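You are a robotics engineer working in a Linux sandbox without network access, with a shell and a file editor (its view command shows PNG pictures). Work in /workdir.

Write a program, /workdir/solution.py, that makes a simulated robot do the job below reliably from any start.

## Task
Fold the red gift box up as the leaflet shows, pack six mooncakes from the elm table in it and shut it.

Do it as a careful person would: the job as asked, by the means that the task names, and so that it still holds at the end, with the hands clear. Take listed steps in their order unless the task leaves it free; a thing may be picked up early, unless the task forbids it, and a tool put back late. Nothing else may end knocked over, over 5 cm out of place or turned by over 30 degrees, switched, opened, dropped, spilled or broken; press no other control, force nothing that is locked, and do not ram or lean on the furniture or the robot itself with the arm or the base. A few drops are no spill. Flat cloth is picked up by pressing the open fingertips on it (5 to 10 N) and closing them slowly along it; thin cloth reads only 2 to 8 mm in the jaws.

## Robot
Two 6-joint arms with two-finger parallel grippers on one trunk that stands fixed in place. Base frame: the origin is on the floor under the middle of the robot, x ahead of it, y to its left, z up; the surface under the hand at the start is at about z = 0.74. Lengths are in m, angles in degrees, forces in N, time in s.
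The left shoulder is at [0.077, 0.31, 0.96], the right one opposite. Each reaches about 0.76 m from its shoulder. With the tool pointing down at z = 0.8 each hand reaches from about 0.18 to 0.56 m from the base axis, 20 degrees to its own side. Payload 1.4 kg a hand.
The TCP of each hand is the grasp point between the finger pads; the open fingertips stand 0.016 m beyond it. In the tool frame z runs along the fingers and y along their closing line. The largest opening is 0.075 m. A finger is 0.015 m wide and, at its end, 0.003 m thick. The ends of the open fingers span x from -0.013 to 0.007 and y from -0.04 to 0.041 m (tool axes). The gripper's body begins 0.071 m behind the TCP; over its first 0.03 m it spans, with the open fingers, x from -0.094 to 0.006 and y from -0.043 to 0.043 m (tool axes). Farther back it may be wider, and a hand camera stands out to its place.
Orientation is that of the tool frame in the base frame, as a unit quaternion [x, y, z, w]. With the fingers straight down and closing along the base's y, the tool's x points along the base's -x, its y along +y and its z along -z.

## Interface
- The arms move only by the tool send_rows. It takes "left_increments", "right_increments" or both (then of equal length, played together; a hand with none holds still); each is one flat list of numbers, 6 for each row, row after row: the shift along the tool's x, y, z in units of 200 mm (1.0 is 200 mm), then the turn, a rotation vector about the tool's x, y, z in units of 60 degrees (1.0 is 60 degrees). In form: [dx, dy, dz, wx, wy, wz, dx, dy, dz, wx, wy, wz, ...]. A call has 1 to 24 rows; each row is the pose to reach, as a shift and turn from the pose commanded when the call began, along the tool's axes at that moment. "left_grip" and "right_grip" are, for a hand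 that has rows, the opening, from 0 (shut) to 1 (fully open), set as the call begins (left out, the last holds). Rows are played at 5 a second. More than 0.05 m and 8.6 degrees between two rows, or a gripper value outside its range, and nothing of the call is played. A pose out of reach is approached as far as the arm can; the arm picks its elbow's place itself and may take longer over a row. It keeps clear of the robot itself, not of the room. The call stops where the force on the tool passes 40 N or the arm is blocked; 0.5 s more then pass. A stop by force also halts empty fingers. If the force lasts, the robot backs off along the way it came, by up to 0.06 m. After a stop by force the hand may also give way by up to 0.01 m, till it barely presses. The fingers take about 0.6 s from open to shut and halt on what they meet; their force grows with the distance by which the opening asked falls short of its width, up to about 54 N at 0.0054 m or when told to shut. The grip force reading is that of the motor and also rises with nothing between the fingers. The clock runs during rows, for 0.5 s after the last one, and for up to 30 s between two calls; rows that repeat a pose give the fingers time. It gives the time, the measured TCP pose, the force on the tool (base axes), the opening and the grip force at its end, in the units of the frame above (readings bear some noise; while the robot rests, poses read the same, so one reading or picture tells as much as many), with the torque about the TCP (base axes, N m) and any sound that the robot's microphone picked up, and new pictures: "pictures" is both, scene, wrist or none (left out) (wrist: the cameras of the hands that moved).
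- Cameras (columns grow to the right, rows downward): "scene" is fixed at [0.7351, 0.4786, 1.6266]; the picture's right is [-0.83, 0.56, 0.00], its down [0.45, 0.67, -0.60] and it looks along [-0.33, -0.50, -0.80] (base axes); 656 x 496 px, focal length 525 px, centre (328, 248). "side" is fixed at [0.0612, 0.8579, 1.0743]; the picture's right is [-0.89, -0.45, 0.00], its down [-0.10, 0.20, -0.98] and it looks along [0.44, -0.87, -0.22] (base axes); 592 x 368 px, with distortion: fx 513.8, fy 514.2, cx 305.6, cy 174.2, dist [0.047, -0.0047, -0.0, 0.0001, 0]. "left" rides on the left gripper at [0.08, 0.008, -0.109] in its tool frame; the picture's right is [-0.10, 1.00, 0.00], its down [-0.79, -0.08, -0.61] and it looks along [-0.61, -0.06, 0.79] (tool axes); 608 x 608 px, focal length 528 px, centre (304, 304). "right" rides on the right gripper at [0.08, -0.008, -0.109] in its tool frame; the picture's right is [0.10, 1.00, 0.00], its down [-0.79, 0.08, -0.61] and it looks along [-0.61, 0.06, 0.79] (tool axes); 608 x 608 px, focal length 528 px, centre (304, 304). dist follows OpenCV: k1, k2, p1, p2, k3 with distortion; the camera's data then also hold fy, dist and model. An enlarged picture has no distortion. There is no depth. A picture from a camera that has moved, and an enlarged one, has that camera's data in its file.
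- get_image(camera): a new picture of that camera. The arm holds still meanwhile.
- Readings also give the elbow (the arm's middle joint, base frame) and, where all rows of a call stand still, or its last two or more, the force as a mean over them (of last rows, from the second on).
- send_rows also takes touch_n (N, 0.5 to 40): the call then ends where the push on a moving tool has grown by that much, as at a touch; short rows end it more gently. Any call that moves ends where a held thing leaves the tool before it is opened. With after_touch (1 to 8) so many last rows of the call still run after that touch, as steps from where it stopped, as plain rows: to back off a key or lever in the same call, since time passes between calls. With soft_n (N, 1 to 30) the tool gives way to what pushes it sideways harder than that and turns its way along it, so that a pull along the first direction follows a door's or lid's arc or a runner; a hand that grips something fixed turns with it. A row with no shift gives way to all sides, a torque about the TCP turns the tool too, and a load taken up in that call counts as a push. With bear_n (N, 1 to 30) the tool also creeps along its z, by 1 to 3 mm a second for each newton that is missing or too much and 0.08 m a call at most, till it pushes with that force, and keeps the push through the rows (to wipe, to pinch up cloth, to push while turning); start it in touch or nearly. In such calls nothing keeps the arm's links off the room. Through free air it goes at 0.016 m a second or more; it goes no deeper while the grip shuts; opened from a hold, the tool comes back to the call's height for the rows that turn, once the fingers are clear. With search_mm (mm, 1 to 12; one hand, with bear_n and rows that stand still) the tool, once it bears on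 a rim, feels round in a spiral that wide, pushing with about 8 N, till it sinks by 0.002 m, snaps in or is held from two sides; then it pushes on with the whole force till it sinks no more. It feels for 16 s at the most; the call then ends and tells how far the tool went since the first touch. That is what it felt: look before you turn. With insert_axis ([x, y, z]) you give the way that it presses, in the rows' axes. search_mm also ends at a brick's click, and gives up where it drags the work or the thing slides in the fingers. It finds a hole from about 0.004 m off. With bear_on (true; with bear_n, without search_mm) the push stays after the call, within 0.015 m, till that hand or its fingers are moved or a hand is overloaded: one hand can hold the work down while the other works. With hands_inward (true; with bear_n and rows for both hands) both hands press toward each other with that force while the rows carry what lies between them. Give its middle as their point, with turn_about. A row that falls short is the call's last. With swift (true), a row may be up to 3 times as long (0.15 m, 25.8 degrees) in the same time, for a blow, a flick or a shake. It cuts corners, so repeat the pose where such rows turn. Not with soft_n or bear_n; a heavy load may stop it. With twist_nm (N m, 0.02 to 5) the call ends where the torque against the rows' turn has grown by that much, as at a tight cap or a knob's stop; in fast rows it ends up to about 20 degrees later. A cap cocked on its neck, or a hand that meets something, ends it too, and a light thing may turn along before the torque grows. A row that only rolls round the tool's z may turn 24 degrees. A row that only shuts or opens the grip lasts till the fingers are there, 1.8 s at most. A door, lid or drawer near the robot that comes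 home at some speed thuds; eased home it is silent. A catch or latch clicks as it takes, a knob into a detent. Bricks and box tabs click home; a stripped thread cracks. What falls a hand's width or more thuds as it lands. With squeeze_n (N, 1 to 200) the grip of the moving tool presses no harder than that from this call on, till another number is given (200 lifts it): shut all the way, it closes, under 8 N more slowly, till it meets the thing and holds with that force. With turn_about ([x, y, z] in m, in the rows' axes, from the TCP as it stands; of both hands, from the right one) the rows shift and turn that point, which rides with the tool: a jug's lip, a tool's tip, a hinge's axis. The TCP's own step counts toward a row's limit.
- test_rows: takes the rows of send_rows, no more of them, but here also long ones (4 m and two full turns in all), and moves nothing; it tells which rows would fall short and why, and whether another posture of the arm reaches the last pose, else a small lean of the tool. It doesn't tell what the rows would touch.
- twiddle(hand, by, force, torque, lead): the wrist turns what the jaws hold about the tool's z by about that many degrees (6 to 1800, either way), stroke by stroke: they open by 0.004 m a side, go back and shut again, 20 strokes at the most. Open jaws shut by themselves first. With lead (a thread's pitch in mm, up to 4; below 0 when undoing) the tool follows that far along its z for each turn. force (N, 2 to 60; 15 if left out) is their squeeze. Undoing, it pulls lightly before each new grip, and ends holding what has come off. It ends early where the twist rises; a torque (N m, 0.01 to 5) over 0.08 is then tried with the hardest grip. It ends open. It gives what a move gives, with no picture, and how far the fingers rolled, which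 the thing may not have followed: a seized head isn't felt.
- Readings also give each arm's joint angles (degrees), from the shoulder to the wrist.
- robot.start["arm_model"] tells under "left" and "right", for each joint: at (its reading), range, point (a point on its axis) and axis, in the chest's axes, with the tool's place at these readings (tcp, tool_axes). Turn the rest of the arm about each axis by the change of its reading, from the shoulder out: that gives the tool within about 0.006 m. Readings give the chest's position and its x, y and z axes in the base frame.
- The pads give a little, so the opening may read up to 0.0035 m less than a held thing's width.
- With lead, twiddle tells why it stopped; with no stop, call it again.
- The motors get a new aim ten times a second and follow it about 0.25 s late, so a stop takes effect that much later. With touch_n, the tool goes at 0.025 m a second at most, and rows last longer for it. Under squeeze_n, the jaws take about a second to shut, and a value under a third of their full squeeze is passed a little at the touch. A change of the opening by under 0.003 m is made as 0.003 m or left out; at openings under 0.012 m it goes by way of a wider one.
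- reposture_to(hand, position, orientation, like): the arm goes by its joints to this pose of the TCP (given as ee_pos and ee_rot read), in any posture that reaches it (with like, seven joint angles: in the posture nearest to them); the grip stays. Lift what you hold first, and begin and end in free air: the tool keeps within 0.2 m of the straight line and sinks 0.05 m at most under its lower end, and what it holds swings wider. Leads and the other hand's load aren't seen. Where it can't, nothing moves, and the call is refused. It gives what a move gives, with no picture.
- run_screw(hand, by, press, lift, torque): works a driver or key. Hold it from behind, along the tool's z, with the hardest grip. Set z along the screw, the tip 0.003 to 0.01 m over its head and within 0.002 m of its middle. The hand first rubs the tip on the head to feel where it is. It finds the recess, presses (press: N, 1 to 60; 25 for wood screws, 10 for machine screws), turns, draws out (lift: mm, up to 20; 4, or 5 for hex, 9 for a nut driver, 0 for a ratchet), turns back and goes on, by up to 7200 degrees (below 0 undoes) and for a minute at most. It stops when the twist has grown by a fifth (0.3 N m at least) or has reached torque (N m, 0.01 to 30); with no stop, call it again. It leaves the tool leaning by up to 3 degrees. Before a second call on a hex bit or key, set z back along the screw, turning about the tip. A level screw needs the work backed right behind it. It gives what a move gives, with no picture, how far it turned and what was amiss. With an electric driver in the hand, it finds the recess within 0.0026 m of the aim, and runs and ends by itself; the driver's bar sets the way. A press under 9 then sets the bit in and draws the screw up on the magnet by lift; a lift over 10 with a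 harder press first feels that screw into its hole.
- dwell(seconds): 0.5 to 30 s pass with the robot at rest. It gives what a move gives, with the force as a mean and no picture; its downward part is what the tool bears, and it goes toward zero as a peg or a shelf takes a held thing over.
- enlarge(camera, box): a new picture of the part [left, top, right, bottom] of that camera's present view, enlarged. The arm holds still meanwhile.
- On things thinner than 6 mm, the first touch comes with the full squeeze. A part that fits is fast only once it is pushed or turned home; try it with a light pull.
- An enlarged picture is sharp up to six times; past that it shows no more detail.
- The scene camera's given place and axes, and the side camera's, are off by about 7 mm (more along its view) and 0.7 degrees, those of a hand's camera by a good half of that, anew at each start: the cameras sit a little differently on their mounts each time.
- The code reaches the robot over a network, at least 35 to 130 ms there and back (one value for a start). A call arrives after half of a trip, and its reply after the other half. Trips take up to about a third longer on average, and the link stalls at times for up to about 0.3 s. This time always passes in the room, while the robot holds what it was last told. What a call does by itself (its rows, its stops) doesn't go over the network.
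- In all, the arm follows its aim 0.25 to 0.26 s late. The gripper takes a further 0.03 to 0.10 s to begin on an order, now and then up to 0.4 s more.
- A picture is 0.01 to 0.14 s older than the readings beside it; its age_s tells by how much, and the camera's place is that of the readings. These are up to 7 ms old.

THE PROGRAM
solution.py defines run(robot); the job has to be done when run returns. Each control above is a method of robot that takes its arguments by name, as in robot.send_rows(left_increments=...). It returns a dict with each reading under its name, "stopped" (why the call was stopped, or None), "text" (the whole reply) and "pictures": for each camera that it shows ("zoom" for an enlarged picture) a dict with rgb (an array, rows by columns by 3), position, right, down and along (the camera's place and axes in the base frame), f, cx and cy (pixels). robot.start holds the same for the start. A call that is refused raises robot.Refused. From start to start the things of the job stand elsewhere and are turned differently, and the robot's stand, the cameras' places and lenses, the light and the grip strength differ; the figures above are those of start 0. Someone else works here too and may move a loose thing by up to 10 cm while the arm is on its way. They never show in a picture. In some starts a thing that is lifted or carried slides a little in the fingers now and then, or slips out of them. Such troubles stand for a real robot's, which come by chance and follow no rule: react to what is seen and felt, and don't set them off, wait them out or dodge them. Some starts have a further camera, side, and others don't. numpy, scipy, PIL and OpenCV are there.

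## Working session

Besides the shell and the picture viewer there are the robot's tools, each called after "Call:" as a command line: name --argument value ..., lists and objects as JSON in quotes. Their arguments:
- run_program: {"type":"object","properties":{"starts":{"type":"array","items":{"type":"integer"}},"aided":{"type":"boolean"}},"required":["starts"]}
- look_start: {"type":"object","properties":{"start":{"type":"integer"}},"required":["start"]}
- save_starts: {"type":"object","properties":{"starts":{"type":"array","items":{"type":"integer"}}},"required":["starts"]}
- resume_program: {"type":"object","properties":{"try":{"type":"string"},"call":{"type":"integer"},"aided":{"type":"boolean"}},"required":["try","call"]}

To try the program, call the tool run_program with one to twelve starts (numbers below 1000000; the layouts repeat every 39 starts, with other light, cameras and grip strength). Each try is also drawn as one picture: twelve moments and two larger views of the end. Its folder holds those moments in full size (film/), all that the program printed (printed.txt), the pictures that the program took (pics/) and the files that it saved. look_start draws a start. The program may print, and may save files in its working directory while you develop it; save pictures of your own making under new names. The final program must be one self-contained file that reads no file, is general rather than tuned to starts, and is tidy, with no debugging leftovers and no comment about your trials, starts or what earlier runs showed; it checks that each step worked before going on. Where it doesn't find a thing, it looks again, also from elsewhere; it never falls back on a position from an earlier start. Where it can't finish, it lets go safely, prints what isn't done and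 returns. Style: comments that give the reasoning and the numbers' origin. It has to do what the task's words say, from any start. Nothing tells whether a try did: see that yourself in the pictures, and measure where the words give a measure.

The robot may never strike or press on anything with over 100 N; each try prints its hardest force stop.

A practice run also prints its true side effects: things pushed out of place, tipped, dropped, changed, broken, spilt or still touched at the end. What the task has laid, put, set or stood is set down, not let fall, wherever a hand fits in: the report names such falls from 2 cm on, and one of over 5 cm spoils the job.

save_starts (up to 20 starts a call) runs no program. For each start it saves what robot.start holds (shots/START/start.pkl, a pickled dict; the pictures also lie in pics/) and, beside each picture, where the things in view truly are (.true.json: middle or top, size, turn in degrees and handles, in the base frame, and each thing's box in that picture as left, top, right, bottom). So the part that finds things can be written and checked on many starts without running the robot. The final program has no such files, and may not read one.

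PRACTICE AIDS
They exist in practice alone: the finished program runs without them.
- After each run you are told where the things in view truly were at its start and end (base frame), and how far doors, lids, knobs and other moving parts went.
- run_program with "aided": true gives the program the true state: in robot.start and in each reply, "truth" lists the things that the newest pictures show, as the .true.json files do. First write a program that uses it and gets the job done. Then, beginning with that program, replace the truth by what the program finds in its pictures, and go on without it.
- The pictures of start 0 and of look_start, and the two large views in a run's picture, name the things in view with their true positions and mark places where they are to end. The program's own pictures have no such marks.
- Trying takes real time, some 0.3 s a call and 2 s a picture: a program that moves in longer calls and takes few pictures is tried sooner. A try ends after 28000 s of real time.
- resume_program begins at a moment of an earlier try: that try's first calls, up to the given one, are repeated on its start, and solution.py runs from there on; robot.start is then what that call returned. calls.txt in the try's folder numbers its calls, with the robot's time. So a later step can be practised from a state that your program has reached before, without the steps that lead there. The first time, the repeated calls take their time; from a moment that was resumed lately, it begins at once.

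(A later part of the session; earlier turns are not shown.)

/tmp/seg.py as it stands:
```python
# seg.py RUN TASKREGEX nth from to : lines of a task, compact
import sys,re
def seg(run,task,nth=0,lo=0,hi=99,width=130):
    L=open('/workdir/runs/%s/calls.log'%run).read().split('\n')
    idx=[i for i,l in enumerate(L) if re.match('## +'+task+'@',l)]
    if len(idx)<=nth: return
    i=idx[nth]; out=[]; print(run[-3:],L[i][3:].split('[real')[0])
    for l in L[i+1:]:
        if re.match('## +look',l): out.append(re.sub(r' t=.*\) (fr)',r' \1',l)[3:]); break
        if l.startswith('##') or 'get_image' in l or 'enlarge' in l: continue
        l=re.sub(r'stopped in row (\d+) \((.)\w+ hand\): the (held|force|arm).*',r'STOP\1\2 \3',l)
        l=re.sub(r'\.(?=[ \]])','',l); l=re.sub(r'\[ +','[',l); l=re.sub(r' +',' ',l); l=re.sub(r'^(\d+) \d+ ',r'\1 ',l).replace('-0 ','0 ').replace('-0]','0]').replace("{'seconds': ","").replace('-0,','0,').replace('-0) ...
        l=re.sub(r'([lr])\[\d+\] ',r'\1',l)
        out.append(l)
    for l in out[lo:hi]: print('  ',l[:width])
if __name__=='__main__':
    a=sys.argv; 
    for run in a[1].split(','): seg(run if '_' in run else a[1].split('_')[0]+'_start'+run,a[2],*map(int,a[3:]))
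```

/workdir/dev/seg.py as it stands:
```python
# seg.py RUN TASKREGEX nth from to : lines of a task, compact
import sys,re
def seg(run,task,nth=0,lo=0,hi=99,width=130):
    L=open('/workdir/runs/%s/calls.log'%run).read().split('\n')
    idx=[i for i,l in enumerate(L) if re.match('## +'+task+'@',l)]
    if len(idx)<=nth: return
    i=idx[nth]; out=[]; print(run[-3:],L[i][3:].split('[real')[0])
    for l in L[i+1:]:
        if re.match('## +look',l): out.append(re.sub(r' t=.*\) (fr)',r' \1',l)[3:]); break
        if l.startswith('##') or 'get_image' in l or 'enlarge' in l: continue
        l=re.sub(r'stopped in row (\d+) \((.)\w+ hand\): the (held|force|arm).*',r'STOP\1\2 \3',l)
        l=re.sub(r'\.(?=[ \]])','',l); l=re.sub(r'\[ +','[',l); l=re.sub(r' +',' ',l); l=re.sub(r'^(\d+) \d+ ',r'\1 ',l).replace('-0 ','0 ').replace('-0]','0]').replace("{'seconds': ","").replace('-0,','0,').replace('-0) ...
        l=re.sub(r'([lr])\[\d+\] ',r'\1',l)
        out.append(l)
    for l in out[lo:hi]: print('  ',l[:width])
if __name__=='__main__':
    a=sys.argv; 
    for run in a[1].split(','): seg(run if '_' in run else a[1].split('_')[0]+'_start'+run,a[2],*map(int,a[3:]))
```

Call:
run_program --starts '[145,146,147,148,149,150,151,152,153,154]' --aided true

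```text
start 145: the program ran to its end; ended at 993 s after 519 calls; force stops 1, the hardest at 40 N; side effects: none; picture: runs/128_start145/film.png
truly, at the start (base frame, m): red gift box middle [0.421, -0.016, 0.741], turned -174.0 degrees; mooncake middle [0.412, 0.251, 0.753], turned -23.0 degrees; red gift box inside top [0.421, -0.018, 0.743], turned -174.0 degrees; mooncake middle [0.418, -0.391, 0.753], turned -13.0 degrees; mooncake middle [0.312, 0.231, 0.753], turned -123.0 degrees; mooncake middle [0.513, 0.219, 0.753], turned -31.0 degrees; mooncake middle [0.31, -0.328, 0.753], turned -38.0 degrees; mooncake middle [0.653, -0.259, 0.753], turned 0.0 degrees; red gift box right front ear middle [0.294, 0.066, 0.741], turned to 0.0 degrees (shut 90.0, open 0.0); red gift box wall top middle [0.408, 0.102, 0.741], turned to -0.0 degrees (shut 90.0, open 0.0); red gift box inner wall middle [0.405, 0.125, 0.741], turned to 0.0 degrees (shut 90.0, open 0.0); red gift box front wall middle [0.411, 0.078, 0.741], turned to -0.0 degrees (shut 90.0, open 0.0); red gift box right back ear middle [0.316, -0.123, 0.741], turned to 0.0 degrees (shut 90.0, open 0.0); red gift box right side middle [0.305, -0.029, 0.741], turned to 0.0 degrees (shut 90.0, open 0.0); red gift box right lid wing middle [0.335, -0.214, 0.741], turned to 0.0 degrees (shut 90.0, open 0.0); red gift box back wall middle [0.432, -0.111, 0.741], turned to -0.0 degrees (shut 90.0, open 0.0)
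truly, at the end (base frame, m): red gift box middle [0.434, 0.058, 0.741], turned 170.0 degrees; mooncake middle [0.489, 0.014, 0.756], turned -17.0 degrees; red gift box inside top [0.433, 0.057, 0.743], turned 170.0 degrees; mooncake middle [0.497, 0.071, 0.756], turned -143.0 degrees; mooncake middle [0.43, 0.026, 0.756], turned 160.0 degrees; mooncake middle [0.44, 0.083, 0.756], turned 29.0 degrees; mooncake middle [0.373, 0.035, 0.756], turned 7.0 degrees; mooncake middle [0.384, 0.093, 0.756], turned 122.0 degrees; red gift box right front ear middle [0.375, 0.14, 0.762], turned to 89.5 degrees (shut 90.0, open 0.0); green lead middle [0.343, 0.395, 0.742]; red gift box right side middle [0.338, 0.074, 0.762], turned to 89.4 degrees (shut 90.0, open 0.0); red gift box right lid wing middle [0.342, 0.07, 0.764], turned to 88.4 degrees (shut 90.0, open 0.0); red gift box wall top middle [0.445, 0.128, 0.783], turned to 81.8 degrees (shut 90.0, open 0.0); red gift box front wall middle [0.446, 0.132, 0.762], turned to 89.3 degrees (shut 90.0, open 0.0); red gift box inner wall middle [0.445, 0.125, 0.763], turned to 97.1 degrees (shut 90.0, open 0.0); red gift box lid flap middle [0.444, 0.121, 0.76], turned to 86.7 degrees (shut 90.0, open 0.0)
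truly, parts that move: red gift box right front ear turns from 90 (shut) to 0 (open) degrees: 0 at the start, -19.6 to 146.5 on the way, 89.5 at the end; red gift box wall top turns from 90 (shut) to 0 (open) degrees: -0 at the start, -0.1 to 114 on the way, 81.8 at the end; red gift box inner wall turns from 90 (shut) to 0 (open) degrees: 0 at the start, -0.1 to 110.6 on the way, 97.1 at the end; red gift box front wall turns from 90 (shut) to 0 (open) degrees: -0 at the start, -0.1 to 90.7 on the way, 89.3 at the end; red gift box right back ear turns from 90 (shut) to 0 (open) degrees: 0 at the start, -20 to 146.6 on the way, 89.5 at the end; red gift box right side turns from 90 (shut) to 0 (open) degrees: 0 at the start, 0 to 144.7 on the way, 89.4 at the end; red gift box right lid wing turns from 90 (shut) to 0 (open) degrees: 0 at the start, 0 to 147.8 on the way, 88.4 at the end; red gift box back wall turns from 90 (shut) to 0 (open) degrees: -0 at the start, -0.7 to 91.1 on the way, 89.5 at the end
('side', -1): stopped in row 2 (right hand): the force on the tool passed its limit at 40 N (the readings are from after the stop); the commanded pose is now the measured one
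cake 3: the left jaws don't hold what they should

start 146: the program ran to its end; ended at 941 s after 467 calls; force stops 0; side effects: none; picture: runs/128_start146/film.png
truly, at the start (base frame, m): red gift box middle [0.413, -0.005, 0.741], turned 156.0 degrees; mooncake middle [0.39, -0.395, 0.753], turned -100.0 degrees; red gift box inside top [0.413, -0.006, 0.743], turned 156.0 degrees; mooncake middle [0.487, 0.242, 0.753], turned -75.0 degrees; mooncake middle [0.574, 0.269, 0.753], turned -26.0 degrees; mooncake middle [0.56, -0.355, 0.753], turned 53.0 degrees; mooncake middle [0.318, 0.215, 0.753], turned -86.0 degrees; mooncake middle [0.463, -0.315, 0.753], turned -4.0 degrees; red gift box right side middle [0.306, 0.042, 0.741], turned to 0.0 degrees (shut 90.0, open 0.0); red gift box right front ear middle [0.345, 0.131, 0.741], turned to 0.0 degrees (shut 90.0, open 0.0); red gift box front wall middle [0.451, 0.082, 0.741], turned to -0.0 degrees (shut 90.0, open 0.0); red gift box right back ear middle [0.268, -0.044, 0.741], turned to 0.0 degrees (shut 90.0, open 0.0); red gift box wall top middle [0.461, 0.104, 0.741], turned to -0.0 degrees (shut 90.0, open 0.0); red gift box inner wall middle [0.47, 0.125, 0.741], turned to 0.0 degrees (shut 90.0, open 0.0); red gift box right lid wing middle [0.239, -0.133, 0.741], turned to 0.0 degrees (shut 90.0, open 0.0); red gift box lid middle [0.339, -0.173, 0.741], turned to -0.0 degrees (shut 90.0, open 0.0)
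truly, at the end (base frame, m): red gift box middle [0.422, 0.063, 0.741], turned 169.0 degrees; mooncake middle [0.473, 0.017, 0.756], turned -73.0 degrees; red gift box inside top [0.422, 0.061, 0.743], turned 169.0 degrees; mooncake middle [0.484, 0.073, 0.756], turned 163.0 degrees; mooncake middle [0.417, 0.028, 0.756], turned -162.0 degrees; mooncake middle [0.43, 0.088, 0.756], turned -22.0 degrees; mooncake middle [0.361, 0.041, 0.756], turned 96.0 degrees; mooncake middle [0.37, 0.098, 0.756], turned 19.0 degrees; red gift box right front ear middle [0.365, 0.146, 0.762], turned to 89.5 degrees (shut 90.0, open 0.0); red gift box wall top middle [0.435, 0.133, 0.783], turned to 81.5 degrees (shut 90.0, open 0.0); red gift box front wall middle [0.436, 0.136, 0.762], turned to 89.3 degrees (shut 90.0, open 0.0); red gift box inner wall middle [0.434, 0.129, 0.763], turned to 97.4 degrees (shut 90.0, open 0.0); red gift box right side middle [0.327, 0.081, 0.762], turned to 89.6 degrees (shut 90.0, open 0.0); red gift box right lid wing middle [0.33, 0.075, 0.764], turned to 88.0 degrees (shut 90.0, open 0.0); red gift box lid flap middle [0.433, 0.125, 0.76], turned to 84.2 degrees (shut 90.0, open 0.0); green lead middle [0.393, 0.395, 0.742]
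truly, parts that move: red gift box right side turns from 90 (shut) to 0 (open) degrees: 0 at the start, 0 to 145.8 on the way, 89.6 at the end; red gift box right front ear turns from 90 (shut) to 0 (open) degrees: 0 at the start, -22.5 to 146.8 on the way, 89.5 at the end; red gift box front wall turns from 90 (shut) to 0 (open) degrees: -0 at the start, -3.2 to 90.8 on the way, 89.3 at the end; red gift box right back ear turns from 90 (shut) to 0 (open) degrees: 0 at the start, -22.9 to 146.3 on the way, 89.3 at the end; red gift box wall top turns from 90 (shut) to 0 (open) degrees: -0 at the start, -0.2 to 114.6 on the way, 81.5 at the end; red gift box inner wall turns from 90 (shut) to 0 (open) degrees: 0 at the start, -0.1 to 108.7 on the way, 97.4 at the end; red gift box right lid wing turns from 90 (shut) to 0 (open) degrees: 0 at the start, 0 to 147.5 on the way, 88 at the end; red gift box lid turns from 90 (shut) to 0 (open) degrees: -0 at the start, -1.5 to 95.4 on the way, 95.4 at the end

start 147: the program ran to its end; ended at 994 s after 502 calls; force stops 0; side effects: none; picture: runs/128_start147/film.png
truly, at the start (base frame, m): red gift box middle [0.402, -0.026, 0.741], turned 150.0 degrees; mooncake middle [0.268, 0.15, 0.753], turned -78.0 degrees; red gift box inside top [0.401, -0.028, 0.743], turned 150.0 degrees; mooncake middle [0.641, -0.33, 0.753], turned 11.0 degrees; mooncake middle [0.54, 0.173, 0.753], turned 30.0 degrees; mooncake middle [0.41, -0.345, 0.753], turned -31.0 degrees; mooncake middle [0.498, -0.226, 0.753], turned -49.0 degrees; mooncake middle [0.452, 0.232, 0.753], turned -69.0 degrees; red gift box right side middle [0.3, 0.033, 0.741], turned to 0.0 degrees (shut 90.0, open 0.0); red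 gift box lid middle [0.309, -0.185, 0.741], turned to 0.0 degrees (shut 90.0, open 0.0); red gift box right front ear middle [0.349, 0.116, 0.741], turned to 0.0 degrees (shut 90.0, open 0.0); red gift box back wall middle [0.354, -0.108, 0.741], turned to -0.0 degrees (shut 90.0, open 0.0); red gift box left lid wing middle [0.401, -0.242, 0.741], turned to 0.0 degrees (shut 90.0, open 0.0); red gift box left back ear middle [0.456, -0.166, 0.741], turned to 0.0 degrees (shut 90.0, open 0.0); red gift box front wall middle [0.449, 0.056, 0.741], turned to -0.0 degrees (shut 90.0, open 0.0); red gift box lid flap middle [0.267, -0.259, 0.741], turned to 0.0 degrees (shut 90.0, open 0.0)
truly, at the end (base frame, m): red gift box middle [0.414, 0.059, 0.741], turned 170.0 degrees; mooncake middle [0.465, 0.014, 0.756], turned 44.0 degrees; red gift box inside top [0.413, 0.057, 0.743], turned 170.0 degrees; mooncake middle [0.478, 0.072, 0.756], turned 170.0 degrees; mooncake middle [0.409, 0.022, 0.756], turned 41.0 degrees; mooncake middle [0.417, 0.082, 0.756], turned -36.0 degrees; mooncake middle [0.352, 0.038, 0.756], turned 73.0 degrees; mooncake middle [0.364, 0.093, 0.756], turned 99.0 degrees; red gift box right front ear middle [0.356, 0.141, 0.762], turned to 89.5 degrees (shut 90.0, open 0.0); green lead middle [0.343, 0.395, 0.742]; red gift box wall top middle [0.426, 0.129, 0.783], turned to 80.9 degrees (shut 90.0, open 0.0); red gift box right side middle [0.318, 0.075, 0.762], turned to 89.6 degrees (shut 90.0, open 0.0); red gift box right lid wing middle [0.322, 0.07, 0.764], turned to 88.3 degrees (shut 90.0, open 0.0); red gift box front wall middle [0.426, 0.132, 0.762], turned to 89.3 degrees (shut 90.0, open 0.0); red gift box inner wall middle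 [0.425, 0.125, 0.763], turned to 97.9 degrees (shut 90.0, open 0.0); red gift box lid flap middle [0.424, 0.121, 0.76], turned to 84.2 degrees (shut 90.0, open 0.0)
truly, parts that move: red gift box right side turns from 90 (shut) to 0 (open) degrees: 0 at the start, 0 to 145.5 on the way, 89.6 at the end; red gift box lid turns from 90 (shut) to 0 (open) degrees: 0 at the start, -1.5 to 95.4 on the way, 95.4 at the end; red gift box right front ear turns from 90 (shut) to 0 (open) degrees: 0 at the start, -21.8 to 145.7 on the way, 89.5 at the end; red gift box back wall turns from 90 (shut) to 0 (open) degrees: -0 at the start, -4 to 91.3 on the way, 86.9 at the end; red gift box left lid wing turns from 90 (shut) to 0 (open) degrees: 0 at the start, 0 to 148.7 on the way, 88.8 at the end; red gift box left back ear turns from 90 (shut) to 0 (open) degrees: 0 at the start, -27.8 to 145.4 on the way, 92.2 at the end; red gift box front wall turns from 90 (shut) to 0 (open) degrees: -0 at the start, -0.6 to 91.4 on the way, 89.3 at the end; red gift box lid flap turns from 90 (shut) to 0 (open) degrees: 0 at the start, 0 to 119.5 on the way, 84.2 at the end

start 148: the program ran to its end; ended at 945 s after 478 calls; force stops 0; side effects: none; picture: runs/128_start148/film.png
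truly, at the start (base frame, m): red gift box middle [0.428, 0.052, 0.741], turned -163.0 degrees; mooncake middle [0.633, -0.259, 0.753], turned 46.0 degrees; red gift box inside top [0.428, 0.051, 0.743], turned -163.0 degrees; mooncake middle [0.499, -0.311, 0.753], turned -26.0 degrees; mooncake middle [0.503, 0.315, 0.753], turned -38.0 degrees; mooncake middle [0.596, 0.273, 0.753], turned -37.0 degrees; mooncake middle [0.374, 0.281, 0.753], turned -107.0 degrees; mooncake middle [0.422, -0.336, 0.753], turned -74.0 degrees; red gift box right back ear middle [0.343, -0.071, 0.741], turned to 0.0 degrees (shut 90.0, open 0.0); wide green plug middle [0.372, 0.559, 0.744], turned -107.0 degrees; small green plug middle [0.414, 0.557, 0.744], turned 88.0 degrees; red gift box right lid wing middle [0.378, -0.158, 0.741], turned to 0.0 degrees (shut 90.0, open 0.0); red gift box right side middle [0.315, 0.019, 0.741], turned to 0.0 degrees (shut 90.0, open 0.0); green lead middle [0.393, 0.445, 0.742]; wide yellow plug middle [0.452, 0.559, 0.744], turned -21.0 degrees; red gift box back wall middle [0.455, -0.038, 0.741], turned to -0.0 degrees (shut 90.0, open 0.0)
truly, at the end (base frame, m): red gift box middle [0.429, 0.061, 0.741], turned 170.0 degrees; mooncake middle [0.481, 0.02, 0.756], turned -87.0 degrees; red gift box inside top [0.429, 0.059, 0.743], turned 170.0 degrees; mooncake middle [0.491, 0.073, 0.756], turned -175.0 degrees; mooncake middle [0.426, 0.026, 0.756], turned 146.0 degrees; mooncake middle [0.435, 0.089, 0.756], turned 36.0 degrees; mooncake middle [0.368, 0.04, 0.756], turned 30.0 degrees; red gift box right front ear middle [0.371, 0.143, 0.762], turned to 89.5 degrees (shut 90.0, open 0.0); red gift box right side middle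 [0.334, 0.077, 0.762], turned to 89.6 degrees (shut 90.0, open 0.0); red gift box wall top middle [0.441, 0.131, 0.783], turned to 83.1 degrees (shut 90.0, open 0.0); red gift box right lid wing middle [0.337, 0.071, 0.764], turned to 88.2 degrees (shut 90.0, open 0.0); red gift box front wall middle [0.441, 0.134, 0.762], turned to 89.3 degrees (shut 90.0, open 0.0); red gift box inner wall middle [0.44, 0.127, 0.763], turned to 95.9 degrees (shut 90.0, open 0.0); red gift box lid flap middle [0.439, 0.123, 0.761], turned to 84.3 degrees (shut 90.0, open 0.0); red gift box lid middle [0.428, 0.054, 0.78], turned to 95.2 degrees (shut 90.0, open 0.0); green lead middle [0.393, 0.445, 0.742]
truly, parts that move: red gift box right back ear turns from 90 (shut) to 0 (open) degrees: 0 at the start, -20.7 to 146.5 on the way, 89.3 at the end; red gift box right lid wing turns from 90 (shut) to 0 (open) degrees: 0 at the start, 0 to 147.6 on the way, 88.2 at the end; red gift box right side turns from 90 (shut) to 0 (open) degrees: 0 at the start, 0 to 144.9 on the way, 89.6 at the end; red gift box back wall turns from 90 (shut) to 0 (open) degrees: -0 at the start, -0.4 to 90.8 on the way, 86.8 at the end; red gift box inner wall turns from 90 (shut) to 0 (open) degrees: 0 at the start, 0 to 109.2 on the way, 95.9 at the end; red gift box right front ear turns from 90 (shut) to 0 (open) degrees: 0 at the start, -20.3 to 147.1 on the way, 89.5 at the end; red gift box wall top turns from 90 (shut) to 0 (open) degrees: -0 at the start, -0.1 to 115.8 on the way, 83.1 at the end; red gift box lid turns from 90 (shut) to 0 (open) degrees: 0 at the start, -0.2 to 95.2 on the way, 95.2 at the end
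cake 1: the left jaws don't hold what they should

start 149: the program ran to its end; ended at 1021 s after 506 calls; force stops 0; side effects: none; picture: runs/128_start149/film.png
truly, at the start (base frame, m): red gift box middle [0.422, 0.037, 0.741], turned -179.0 degrees; mooncake middle [0.487, -0.297, 0.753], turned -10.0 degrees; red gift box inside top [0.422, 0.035, 0.743], turned -179.0 degrees; mooncake middle [0.638, -0.2, 0.753], turned 44.0 degrees; mooncake middle [0.501, 0.286, 0.753], turned -73.0 degrees; mooncake middle [0.642, 0.145, 0.753], turned 20.0 degrees; mooncake middle [0.407, -0.313, 0.753], turned -39.0 degrees; mooncake middle [0.353, 0.274, 0.753], turned -104.0 degrees; red gift box right lid wing middle [0.317, -0.152, 0.741], turned to 0.0 degrees (shut 90.0, open 0.0); red gift box lid middle [0.425, -0.147, 0.741], turned to 0.0 degrees (shut 90.0, open 0.0); red gift box lid flap middle [0.426, -0.233, 0.741], turned to 0.0 degrees (shut 90.0, open 0.0); red gift box right back ear middle [0.306, -0.059, 0.741], turned to 0.0 degrees (shut 90.0, open 0.0); red gift box back wall middle [0.423, -0.058, 0.741], turned to -0.0 degrees (shut 90.0, open 0.0); red gift box left lid wing middle [0.532, -0.149, 0.741], turned to 0.0 degrees (shut 90.0, open 0.0); green lead middle [0.393, 0.445, 0.742]; wide green plug middle [0.372, 0.559, 0.744], turned -107.0 degrees
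truly, at the end (base frame, m): red gift box middle [0.427, 0.063, 0.741], turned 170.0 degrees; mooncake middle [0.483, 0.014, 0.756], turned -10.0 degrees; red gift box inside top [0.427, 0.061, 0.743], turned 170.0 degrees; mooncake middle [0.493, 0.077, 0.756], turned 45.0 degrees; mooncake middle [0.429, 0.028, 0.756], turned 179.0 degrees; mooncake middle [0.437, 0.09, 0.756], turned 62.0 degrees; mooncake middle [0.365, 0.041, 0.756], turned 50.0 degrees; mooncake middle [0.377, 0.097, 0.756], turned 48.0 degrees; red gift box right front ear middle [0.369, 0.145, 0.762], turned to 89.5 degrees (shut 90.0, open 0.0); red gift box right side middle [0.332, 0.079, 0.762], turned to 89.6 degrees (shut 90.0, open 0.0); red gift box wall top middle [0.439, 0.133, 0.783], turned to 79.7 degrees (shut 90.0, open 0.0); red gift box right lid wing middle [0.335, 0.074, 0.764], turned to 88.3 degrees (shut 90.0, open 0.0); red gift box front wall middle [0.44, 0.136, 0.762], turned to 89.4 degrees (shut 90.0, open 0.0); red gift box inner wall middle [0.438, 0.129, 0.764], turned to 99.1 degrees (shut 90.0, open 0.0); red gift box lid flap middle [0.438, 0.125, 0.76], turned to 84.3 degrees (shut 90.0, open 0.0); green lead middle [0.393, 0.445, 0.742]
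truly, parts that move: red gift box right lid wing turns from 90 (shut) to 0 (open) degrees: 0 at the start, 0 to 147.8 on the way, 88.3 at the end; red gift box lid turns from 90 (shut) to 0 (open) degrees: 0 at the start, -1.5 to 95.3 on the way, 95.3 at the end; red gift box lid flap turns from 90 (shut) to 0 (open) degrees: 0 at the start, 0 to 118.8 on the way, 84.3 at the end; red gift box right back ear turns from 90 (shut) to 0 (open) degrees: 0 at the start, -18.9 to 146.9 on the way, 89.3 at the end; red gift box back wall turns from 90 (shut) to 0 (open) degrees: -0 at the start, -7.7 to 91.2 on the way, 86.8 at the end; red gift box left lid wing turns from 90 (shut) to 0 (open) degrees: 0 at the start, 0 to 150 on the way, 88.8 at the end; red gift box right front ear turns from 90 (shut) to 0 (open) degrees: 0 at the start, -18.5 to 147.5 on the way, 89.5 at the end; red gift box inner wall turns from 90 (shut) to 0 (open) degrees: 0 at the start, 0 to 111.1 on the way, 99.1 at the end
('side', -1): the right jaws don't hold what they should

start 150: the program ran to its end; ended at 1181 s after 632 calls; force stops 0; side effects: none; picture: runs/128_start150/film.png
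truly, at the start (base frame, m): red gift box middle [0.413, -0.03, 0.741], turned 152.0 degrees; mooncake middle [0.563, -0.267, 0.753], turned -2.0 degrees; red gift box inside top [0.412, -0.031, 0.743], turned 152.0 degrees; mooncake middle [0.569, -0.372, 0.753], turned 49.0 degrees; mooncake middle [0.352, -0.392, 0.753], turned -61.0 degrees; mooncake middle [0.604, 0.215, 0.753], turned -26.0 degrees; mooncake middle [0.411, 0.195, 0.753], turned -28.0 degrees; mooncake middle [0.272, 0.178, 0.753], turned -93.0 degrees; red gift box lid middle [0.326, -0.192, 0.741], turned to 0.0 degrees (shut 90.0, open 0.0); wide green plug middle [0.322, 0.509, 0.744], turned -107.0 degrees; green lead middle [0.343, 0.395, 0.742]; red gift box right lid wing middle [0.23, -0.144, 0.741], turned to 0.0 degrees (shut 90.0, open 0.0); red gift box back wall middle [0.369, -0.113, 0.741], turned to -0.0 degrees (shut 90.0, open 0.0); red gift box right back ear middle [0.266, -0.058, 0.741], turned to 0.0 degrees (shut 90.0, open 0.0); small green plug middle [0.364, 0.507, 0.744], turned 88.0 degrees; red gift box lid flap middle [0.286, -0.267, 0.741], turned to 0.0 degrees (shut 90.0, open 0.0)
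truly, at the end (base frame, m): red gift box middle [0.42, 0.075, 0.741], turned 172.0 degrees; mooncake middle [0.473, 0.03, 0.756], turned -56.0 degrees; red gift box inside top [0.419, 0.073, 0.743], turned 172.0 degrees; mooncake middle [0.481, 0.087, 0.756], turned 159.0 degrees; mooncake middle [0.416, 0.041, 0.756], turned -154.0 degrees; mooncake middle [0.426, 0.099, 0.756], turned 28.0 degrees; mooncake middle [0.357, 0.05, 0.756], turned -15.0 degrees; mooncake middle [0.368, 0.107, 0.756], turned 94.0 degrees; red gift box right front ear middle [0.359, 0.155, 0.762], turned to 89.5 degrees (shut 90.0, open 0.0); red gift box right side middle [0.324, 0.088, 0.762], turned to 89.6 degrees (shut 90.0, open 0.0); red gift box wall top middle [0.43, 0.145, 0.783], turned to 80.9 degrees (shut 90.0, open 0.0); red gift box right lid wing middle [0.327, 0.083, 0.764], turned to 87.9 degrees (shut 90.0, open 0.0); green lead middle [0.343, 0.395, 0.742]; red gift box front wall middle [0.43, 0.148, 0.762], turned to 89.4 degrees (shut 90.0, open 0.0); red gift box inner wall middle [0.429, 0.141, 0.763], turned to 98.0 degrees (shut 90.0, open 0.0); red gift box lid flap middle [0.428, 0.137, 0.761], turned to 84.3 degrees (shut 90.0, open 0.0)
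truly, parts that move: red gift box lid turns from 90 (shut) to 0 (open) degrees: 0 at the start, -1.8 to 95.2 on the way, 95.2 at the end; red gift box right lid wing turns from 90 (shut) to 0 (open) degrees: 0 at the start, 0 to 147.2 on the way, 87.9 at the end; red gift box back wall turns from 90 (shut) to 0 (open) degrees: -0 at the start, -2.9 to 91.2 on the way, 86.8 at the end; red gift box right back ear turns from 90 (shut) to 0 (open) degrees: 0 at the start, -20.2 to 146.3 on the way, 89.3 at the end; red gift box lid flap turns from 90 (shut) to 0 (open) degrees: 0 at the start, 0 to 119.1 on the way, 84.3 at the end; red gift box left lid wing turns from 90 (shut) to 0 (open) degrees: 0 at the start, -0.4 to 148.6 on the way, 88.6 at the end; red gift box left back ear turns from 90 (shut) to 0 (open) degrees: 0 at the start, -27.8 to 146.9 on the way, 89.3 at the end; red gift box right front ear turns from 90 (shut) to 0 (open) degrees: 0 at the start, -19.8 to 146.5 on the way, 89.5 at the end
RollFront: the tabs haven't clicked

start 151: the program ran to its end; ended at 1087 s after 548 calls; force stops 1, the hardest at 40 N; side effects: none; picture: runs/128_start151/film.png
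truly, at the start (base frame, m): red gift box middle [0.401, 0.068, 0.741], turned -168.0 degrees; mooncake middle [0.46, 0.279, 0.753], turned -19.0 degrees; red gift box inside top [0.402, 0.067, 0.743], turned -168.0 degrees; mooncake middle [0.474, -0.276, 0.753], turned 43.0 degrees; mooncake middle [0.21, 0.232, 0.753], turned -90.0 degrees; mooncake middle [0.333, -0.344, 0.753], turned -46.0 degrees; mooncake middle [0.338, 0.311, 0.753], turned -25.0 degrees; mooncake middle [0.231, -0.184, 0.753], turned -44.0 degrees; red gift box right lid wing middle [0.334, -0.137, 0.741], turned to 0.0 degrees (shut 90.0, open 0.0); red gift box right back ear middle [0.306, -0.047, 0.741], turned to 0.0 degrees (shut 90.0, open 0.0); red gift box right front ear middle [0.267, 0.139, 0.741], turned to 0.0 degrees (shut 90.0, open 0.0); red gift box front wall middle [0.382, 0.161, 0.741], turned to -0.0 degrees (shut 90.0, open 0.0); red gift box right side middle [0.287, 0.045, 0.741], turned to 0.0 degrees (shut 90.0, open 0.0); red gift box wall top middle [0.378, 0.184, 0.741], turned to -0.0 degrees (shut 90.0, open 0.0); red gift box lid middle [0.438, -0.112, 0.741], turned to 0.0 degrees (shut 90.0, open 0.0); red gift box inner wall middle [0.373, 0.207, 0.741], turned to 0.0 degrees (shut 90.0, open 0.0)
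truly, at the end (base frame, m): red gift box middle [0.434, 0.068, 0.741], turned 171.0 degrees; mooncake middle [0.492, 0.021, 0.756], turned 21.0 degrees; red gift box inside top [0.434, 0.066, 0.743], turned 171.0 degrees; mooncake middle [0.494, 0.087, 0.756], turned -138.0 degrees; mooncake middle [0.433, 0.033, 0.756], turned -5.0 degrees; mooncake middle [0.436, 0.085, 0.756], turned 134.0 degrees; mooncake middle [0.37, 0.043, 0.756], turned -15.0 degrees; mooncake middle [0.383, 0.102, 0.756], turned 77.0 degrees; red gift box right front ear middle [0.375, 0.149, 0.762], turned to 89.5 degrees (shut 90.0, open 0.0); red gift box wall top middle [0.445, 0.138, 0.783], turned to 82.1 degrees (shut 90.0, open 0.0); red gift box front wall middle [0.446, 0.141, 0.762], turned to 89.3 degrees (shut 90.0, open 0.0); red gift box inner wall middle [0.444, 0.134, 0.763], turned to 96.8 degrees (shut 90.0, open 0.0); red gift box right side middle [0.338, 0.083, 0.762], turned to 89.6 degrees (shut 90.0, open 0.0); red gift box right lid wing middle [0.342, 0.078, 0.764], turned to 88.6 degrees (shut 90.0, open 0.0); red gift box lid flap middle [0.444, 0.13, 0.761], turned to 84.3 degrees (shut 90.0, open 0.0); red gift box lid middle [0.433, 0.061, 0.78], turned to 95.2 degrees (shut 90.0, open 0.0)
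truly, parts that move: red gift box right lid wing turns from 90 (shut) to 0 (open) degrees: 0 at the start, 0 to 148.7 on the way, 88.6 at the end; red gift box right back ear turns from 90 (shut) to 0 (open) degrees: 0 at the start, -20.9 to 147.7 on the way, 89.3 at the end; red gift box right front ear turns from 90 (shut) to 0 (open) degrees: 0 at the start, -20.5 to 147 on the way, 89.5 at the end; red gift box front wall turns from 90 (shut) to 0 (open) degrees: -0 at the start, -0 to 91.2 on the way, 89.3 at the end; red gift box right side turns from 90 (shut) to 0 (open) degrees: 0 at the start, 0 to 145 on the way, 89.6 at the end; red gift box wall top turns from 90 (shut) to 0 (open) degrees: -0 at the start, -0 to 113.2 on the way, 82.1 at the end; red gift box lid turns from 90 (shut) to 0 (open) degrees: 0 at the start, -0.1 to 95.2 on the way, 95.2 at the end; red gift box inner wall turns from 90 (shut) to 0 (open) degrees: 0 at the start, -0.2 to 110.5 on the way, 96.8 at the end
('side', -1): stopped in row 11 (left hand): the force on the tool passed its limit at 40 N (the readings are from after the stop); the commanded pose is now the measured one
cake 2: what was held has left the jaws
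cake 2: what was held has left the jaws

start 152: the program ran to its end; ended at 1014 s after 524 calls; force stops 0; side effects: mooncake broken; picture: runs/128_start152/film.png
truly, at the start (base frame, m): red gift box middle [0.393, -0.033, 0.741], turned 178.0 degrees; mooncake middle [0.403, 0.214, 0.753], turned -48.0 degrees; red gift box inside top [0.393, -0.035, 0.743], turned 178.0 degrees; mooncake middle [0.507, -0.387, 0.753], turned 57.0 degrees; mooncake middle [0.426, -0.385, 0.753], turned -23.0 degrees; mooncake middle [0.323, -0.387, 0.753], turned -72.0 degrees; mooncake middle [0.512, 0.265, 0.753], turned 8.0 degrees; mooncake middle [0.283, 0.226, 0.753], turned -116.0 degrees; red gift box lid middle [0.387, -0.217, 0.741], turned to 0.0 degrees (shut 90.0, open 0.0); red gift box right front ear middle [0.28, 0.068, 0.741], turned to 0.0 degrees (shut 90.0, open 0.0); red gift box lid flap middle [0.384, -0.302, 0.741], turned to 0.0 degrees (shut 90.0, open 0.0); red gift box wall top middle [0.398, 0.086, 0.741], turned to -0.0 degrees (shut 90.0, open 0.0); red gift box front wall middle [0.397, 0.062, 0.741], turned to -0.0 degrees (shut 90.0, open 0.0); red gift box inner wall middle [0.398, 0.109, 0.741], turned to 0.0 degrees (shut 90.0, open 0.0); red gift box right lid wing middle [0.279, -0.216, 0.741], turned to 0.0 degrees (shut 90.0, open 0.0); red gift box back wall middle [0.39, -0.128, 0.741], turned to -0.0 degrees (shut 90.0, open 0.0)
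truly, at the end (base frame, m): red gift box middle [0.424, 0.06, 0.741], turned 169.0 degrees; mooncake middle [0.477, 0.014, 0.756], turned 22.0 degrees; red gift box inside top [0.423, 0.058, 0.743], turned 169.0 degrees; mooncake middle [0.486, 0.071, 0.756], turned -169.0 degrees; mooncake middle [0.421, 0.026, 0.756], turned 3.0 degrees; mooncake middle [0.426, 0.082, 0.756], turned 102.0 degrees; mooncake middle [0.361, 0.037, 0.756], turned -45.0 degrees; mooncake middle [0.371, 0.094, 0.756], turned 96.0 degrees; red gift box right front ear middle [0.367, 0.143, 0.762], turned to 89.5 degrees (shut 90.0, open 0.0); green lead middle [0.343, 0.395, 0.742]; red gift box right side middle [0.329, 0.078, 0.762], turned to 89.6 degrees (shut 90.0, open 0.0); red gift box right lid wing middle [0.332, 0.072, 0.765], turned to 88.2 degrees (shut 90.0, open 0.0); red gift box wall top middle [0.437, 0.13, 0.783], turned to 83.6 degrees (shut 90.0, open 0.0); red gift box front wall middle [0.437, 0.133, 0.762], turned to 89.3 degrees (shut 90.0, open 0.0); red gift box inner wall middle [0.436, 0.126, 0.763], turned to 95.3 degrees (shut 90.0, open 0.0); red gift box lid flap middle [0.435, 0.122, 0.761], turned to 84.5 degrees (shut 90.0, open 0.0)
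truly, parts that move: red gift box lid turns from 90 (shut) to 0 (open) degrees: 0 at the start, -0.2 to 95 on the way, 95 at the end; red gift box right front ear turns from 90 (shut) to 0 (open) degrees: 0 at the start, -19.7 to 146.8 on the way, 89.5 at the end; red gift box lid flap turns from 90 (shut) to 0 (open) degrees: 0 at the start, -0.1 to 118.7 on the way, 84.5 at the end; red gift box wall top turns from 90 (shut) to 0 (open) degrees: -0 at the start, -0.1 to 114 on the way, 83.6 at the end; red gift box front wall turns from 90 (shut) to 0 (open) degrees: -0 at the start, -2.6 to 91.9 on the way, 89.3 at the end; red gift box inner wall turns from 90 (shut) to 0 (open) degrees: 0 at the start, 0 to 100.4 on the way, 95.3 at the end; red gift box right lid wing turns from 90 (shut) to 0 (open) degrees: 0 at the start, 0 to 147.5 on the way, 88.2 at the end; red gift box back wall turns from 90 (shut) to 0 (open) degrees: -0 at the start, -0.8 to 90.7 on the way, 86.9 at the end
cake 5: the right jaws don't hold what they should

start 153: the program ran to its end; ended at 1104 s after 560 calls; force stops 0; side effects: none; picture: runs/128_start153/film.png
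truly, at the start (base frame, m): red gift box middle [0.538, 0.086, 0.741], turned -164.0 degrees; mooncake middle [0.457, -0.246, 0.753], turned -43.0 degrees; red gift box inside top [0.539, 0.085, 0.743], turned -164.0 degrees; mooncake middle [0.55, -0.263, 0.753], turned -21.0 degrees; mooncake middle [0.681, -0.25, 0.753], turned 10.0 degrees; mooncake middle [0.542, 0.345, 0.753], turned -34.0 degrees; mooncake middle [0.663, 0.298, 0.753], turned 11.0 degrees; mooncake middle [0.44, 0.291, 0.753], turned -55.0 degrees; red gift box right back ear middle [0.451, -0.036, 0.741], turned to 0.0 degrees (shut 90.0, open 0.0); red gift box right side middle [0.426, 0.055, 0.741], turned to 0.0 degrees (shut 90.0, open 0.0); red gift box right lid wing middle [0.486, -0.123, 0.741], turned to 0.0 degrees (shut 90.0, open 0.0); green lead middle [0.443, 0.495, 0.742]; red gift box right front ear middle [0.4, 0.147, 0.741], turned to 0.0 degrees (shut 90.0, open 0.0); wide green plug middle [0.422, 0.609, 0.744], turned -107.0 degrees; red gift box back wall middle [0.564, -0.005, 0.741], turned to -0.0 degrees (shut 90.0, open 0.0); red gift box lid middle [0.588, -0.091, 0.741], turned to 0.0 degrees (shut 90.0, open 0.0)
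truly, at the end (base frame, m): red gift box middle [0.432, 0.09, 0.741], turned 172.0 degrees; mooncake middle [0.371, 0.063, 0.756], turned 35.0 degrees; red gift box inside top [0.432, 0.088, 0.743], turned 172.0 degrees; mooncake middle [0.49, 0.043, 0.756], turned -32.0 degrees; mooncake middle [0.493, 0.102, 0.756], turned -168.0 degrees; mooncake middle [0.43, 0.054, 0.756], turned -144.0 degrees; mooncake middle [0.435, 0.112, 0.756], turned 22.0 degrees; mooncake middle [0.38, 0.121, 0.756], turned 72.0 degrees; red gift box right front ear middle [0.371, 0.169, 0.762], turned to 89.5 degrees (shut 90.0, open 0.0); red gift box right side middle [0.336, 0.103, 0.762], turned to 89.4 degrees (shut 90.0, open 0.0); red gift box right lid wing middle [0.34, 0.099, 0.764], turned to 88.7 degrees (shut 90.0, open 0.0); red gift box wall top middle [0.442, 0.16, 0.783], turned to 81.6 degrees (shut 90.0, open 0.0); red gift box front wall middle [0.442, 0.163, 0.762], turned to 89.3 degrees (shut 90.0, open 0.0); red gift box inner wall middle [0.441, 0.156, 0.763], turned to 97.3 degrees (shut 90.0, open 0.0); red gift box lid flap middle [0.441, 0.153, 0.76], turned to 87.1 degrees (shut 90.0, open 0.0); red gift box right back ear middle [0.35, 0.029, 0.762], turned to 89.5 degrees (shut 90.0, open 0.0)
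truly, parts that move: red gift box right back ear turns from 90 (shut) to 0 (open) degrees: 0 at the start, -20.4 to 145.9 on the way, 89.5 at the end; red gift box right side turns from 90 (shut) to 0 (open) degrees: 0 at the start, 0 to 144.9 on the way, 89.4 at the end; red gift box right lid wing turns from 90 (shut) to 0 (open) degrees: 0 at the start, 0 to 148.3 on the way, 88.7 at the end; red gift box right front ear turns from 90 (shut) to 0 (open) degrees: 0 at the start, -20 to 145.4 on the way, 89.5 at the end; red gift box back wall turns from 90 (shut) to 0 (open) degrees: -0 at the start, -0.9 to 91.1 on the way, 89.7 at the end; red gift box lid turns from 90 (shut) to 0 (open) degrees: 0 at the start, -0.2 to 93.1 on the way, 93.1 at the end; red gift box inner wall turns from 90 (shut) to 0 (open) degrees: 0 at the start, -0.1 to 109.5 on the way, 97.3 at the end; red gift box wall top turns from 90 (shut) to 0 (open) degrees: -0 at the start, -0.1 to 115.7 on the way, 81.6 at the end

start 154: the program ran to its end; ended at 945 s after 481 calls; force stops 0; side effects: none; picture: runs/128_start154/film.png
truly, at the start (base frame, m): red gift box middle [0.417, 0.031, 0.741], turned -157.0 degrees; mooncake middle [0.37, -0.323, 0.753], turned -76.0 degrees; red gift box inside top [0.418, 0.029, 0.743], turned -157.0 degrees; mooncake middle [0.421, 0.315, 0.753], turned -20.0 degrees; mooncake middle [0.582, 0.298, 0.753], turned 25.0 degrees; mooncake middle [0.553, -0.317, 0.753], turned 40.0 degrees; mooncake middle [0.453, -0.32, 0.753], turned -25.0 degrees; mooncake middle [0.319, 0.246, 0.753], turned -77.0 degrees; green lead middle [0.343, 0.445, 0.742]; wide green plug middle [0.322, 0.559, 0.744], turned -107.0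 degrees; red gift box right back ear middle [0.347, -0.101, 0.741], turned to 0.0 degrees (shut 90.0, open 0.0); small green plug middle [0.364, 0.557, 0.744], turned 88.0 degrees; red gift box right side middle [0.309, -0.015, 0.741], turned to 0.0 degrees (shut 90.0, open 0.0); red gift box right lid wing middle [0.392, -0.183, 0.741], turned to 0.0 degrees (shut 90.0, open 0.0); yellow lead middle [0.423, 0.445, 0.742]; wide yellow plug middle [0.402, 0.559, 0.744], turned -21.0 degrees
truly, at the end (base frame, m): red gift box middle [0.432, 0.062, 0.741], turned 171.0 degrees; mooncake middle [0.487, 0.016, 0.756], turned -21.0 degrees; red gift box inside top [0.432, 0.061, 0.743], turned 171.0 degrees; mooncake middle [0.495, 0.075, 0.756], turned -157.0 degrees; mooncake middle [0.432, 0.026, 0.756], turned 176.0 degrees; mooncake middle [0.441, 0.09, 0.756], turned 53.0 degrees; mooncake middle [0.38, 0.097, 0.756], turned 65.0 degrees; red gift box right side middle [0.337, 0.078, 0.762], turned to 89.4 degrees (shut 90.0, open 0.0); red gift box wall top middle [0.444, 0.132, 0.783], turned to 82.7 degrees (shut 90.0, open 0.0); red gift box right lid wing middle [0.341, 0.074, 0.764], turned to 88.3 degrees (shut 90.0, open 0.0); red gift box front wall middle [0.444, 0.136, 0.762], turned to 89.3 degrees (shut 90.0, open 0.0); red gift box inner wall middle [0.443, 0.129, 0.763], turned to 96.3 degrees (shut 90.0, open 0.0); red gift box lid flap middle [0.443, 0.125, 0.76], turned to 86.6 degrees (shut 90.0, open 0.0); green lead middle [0.343, 0.445, 0.742]; red gift box lid middle [0.432, 0.057, 0.779], turned to 93.5 degrees (shut 90.0, open 0.0); yellow lead middle [0.423, 0.445, 0.742]
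truly, parts that move: red gift box right back ear turns from 90 (shut) to 0 (open) degrees: 0 at the start, -19.9 to 146.7 on the way, 89.5 at the end; red gift box right side turns from 90 (shut) to 0 (open) degrees: 0 at the start, 0 to 144.7 on the way, 89.4 at the end; red gift box right lid wing turns from 90 (shut) to 0 (open) degrees: 0 at the start, 0 to 147.7 on the way, 88.3 at the end; red gift box inner wall turns from 90 (shut) to 0 (open) degrees: 0 at the start, 0 to 109.6 on the way, 96.3 at the end; red gift box wall top turns from 90 (shut) to 0 (open) degrees: -0 at the start, -0.1 to 114.5 on the way, 82.7 at the end; red gift box front wall turns from 90 (shut) to 0 (open) degrees: -0 at the start, -0.1 to 90.7 on the way, 89.3 at the end; red gift box lid turns from 90 (shut) to 0 (open) degrees: 0 at the start, -0.2 to 93.5 on the way, 93.5 at the end; red gift box left front ear turns from 90 (shut) to 0 (open) degrees: 0 at the start, -29.5 to 147.1 on the way, 89.5 at the end
```

```bash
cd /workdir; grep "^c[0-9]@\|TROUBLE\|^MoveCake" runs/128_start152/out.txt | cut -c1-130; python3 dev/seg.py 128_start152 c5 0 0 12 170;  python3 dev/seg.py 128_start152 c5 1 0 14 170; for s in 148 154; do grep "look@" runs/128_start$s/out.txt | tail -4 | grep -o "look@[0-9]*\|cakes.*" | tr '\n' ' '; echo; done; grep -h -o "w4[0-9.]* F\[[^]]*\] g[0-9]*" runs/128_start152/calls.log | tr '\n' ';'
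```

```text
c1@391 1.02 left (18, 135) (18, 150) [511. 270.]->[474.  21.] [real 968 cpu 52]
c2@405 0.79 left (8, 180) (8, 60) [401. 230.]->[483.  77.] [real 998 cpu 56]
c3@419 0.80 left (18, 75) (18, 195) [281. 229.]->[417.  30.] [real 1030 cpu 61]
c4@434 1.02 right (18, 180) (18, 225) [ 513. -381.]->[425.  86.] [real 1065 cpu 65]
c5@448 1.03 right (8, 165) (8, 210) [ 328. -387.]->[359.  39.] [real 1100 cpu 70]
  TROUBLE@452 the right jaws don't hold what they should in ['do:2541', 'pinch:1249', 'check_grip:1254']
c5@458 0.78 right (8, 180) (8, 210) [ 378. -325.]->[359.  39.] [real 1123 cpu 74]
c6@472 0.76 right (18, 105) (18, 225) [ 433. -380.]->[368.  95.] [real 1156 cpu 79]
152 c5@448 1.03 right (8, 165) (8, 210) [ 328. -387.]->[359.  39.] 
   449 r[34 457 98] w67.8 F[-2 1 0] g0 B(1,2,0) 
   451 r[24 464 11] w67.8 F[-1 -1 1] g0 B(1,2,0) 
   452 r[25 464 9] w0.0 F[0 0 0] g46 B(1,2,0) 
   453 r[25 465 9] w23.9 F[1 0 0] g0 B(1,2,0) 
   454 r[34 463 66] w23.9 F[1 1 -1] g0 B(1,2,0) 
   455 r[112 334 241] w74.8 F[1 0 -1] g0 B(1,2,0) 
     look@458 fr89 ri82 in97 ba13 li17 fl70 sN89 sF89 feN90 feF90 beN87 beF87 wN88 wF89 | err(-1,-2,0.3)   cakes 2+4
152 c5@458 0.78 right (8, 180) (8, 210) [ 378. -325.]->[359.  39.] 
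   459 r[-5 390 100] w67.8 F[1 0 0] g0 B(1,2,0) 
   461 r[-17 398 11] w67.8 F[1 -1 1] g0 B(1,2,0) 
   462 r[-16 398 9] w44.9 F[0 0 0] g6 B(1,2,0) 
   463 r[10 284 125] w44.9 F[0 0 -1] g6 B(1,2,0) 
   464 r[53 34 62] w44.9 F[0 1 -2] g5 B(1,2,0) 
   466 r[56 34 13] w44.9 F[0 0 1] g6 B(1,3,0) 
   467 r[56 33 13] w53.9 F[-1 -1 -1] g0 B(1,3,0) 
   468 r[58 34 64] w53.9 F[0 0 0] g0 B(1,3,0) 
   469 r[112 335 243] w74.9 F[0 -1 1] g0 B(1,3,0) 
     look@472 fr89 ri82 in97 ba13 li17 fl70 sN89 sF89 feN90 feF90 beN87 beF87 wN88 wF89 | err(-1,-2,0.3)   cakes 1+5
look@428 cakes 1+5 look@442 cakes 0+6 look@469 cakes 0+6 look@478 cakes 0+6 
look@431 cakes 1+5 look@445 cakes 0+6 look@472 cakes 0+6 look@481 cakes 0+6 
w44.9 F[ 2.  1. -1.] g1;w48.3 F[-0. -0.  2.] g0;w48.3 F[ 1.  0. -1.] g0;w45.1 F[ 0. -5. -0.] g2;w44.8 F[1. 1. 1.] g0;w44.8 F[ 1. -1. -0.] g0;w45.1 F[ 0. -6.  1.] g2;w45.1 F[ 0. -6.  2.] g2;w42.4 F[ 1. -5.  4.] g2;w42.1 F[ 0. -6.  5.] g0;w44.9 F[1. 4. 1.] g2;w44.9 F[-0.  0.  1.] g0;w44.9 F[ 0.  0. -0.] g0;w45.1 F[-1.  0.  0.] g5;w45.1 F[ 0. -1. -2.] g5;w45.1 F[-2.  1. -0.] g5;w45.1 F[ 4. -2.  2.] g5;w42.4 F[0. 0. 0.] g9;w42.4 F[-0. -0.  0.] g8;w42.4 F[ 1.  0. -1.] g8;w42.4 F[ 2. -1.  0.] g8;w42.4 F[ 1. -0. -0.] g8;w42.4 F[ 1. -1.  0.] g8;w42.4 F[ 1. -1. -1.] g7;w42.4 F[ 1.  0. -0.] g8;w42.4 F[ 0. -0.  0.] g8;w46.3 F[ 1. -0.  0.] g3;w46.3 F[-0.  0. -1.] g2;w46.3 F[-2. -4. -1.] g2;w42.8 F[4. 5. 2.] g20;w44.9 F[-0. -0. -0.] g6;w44.9 F[-0.  0. -1.] g6;w44.9 F[ 0.  1. -2.] g5;w44.9 F[0. 0. 1.] g6;
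```

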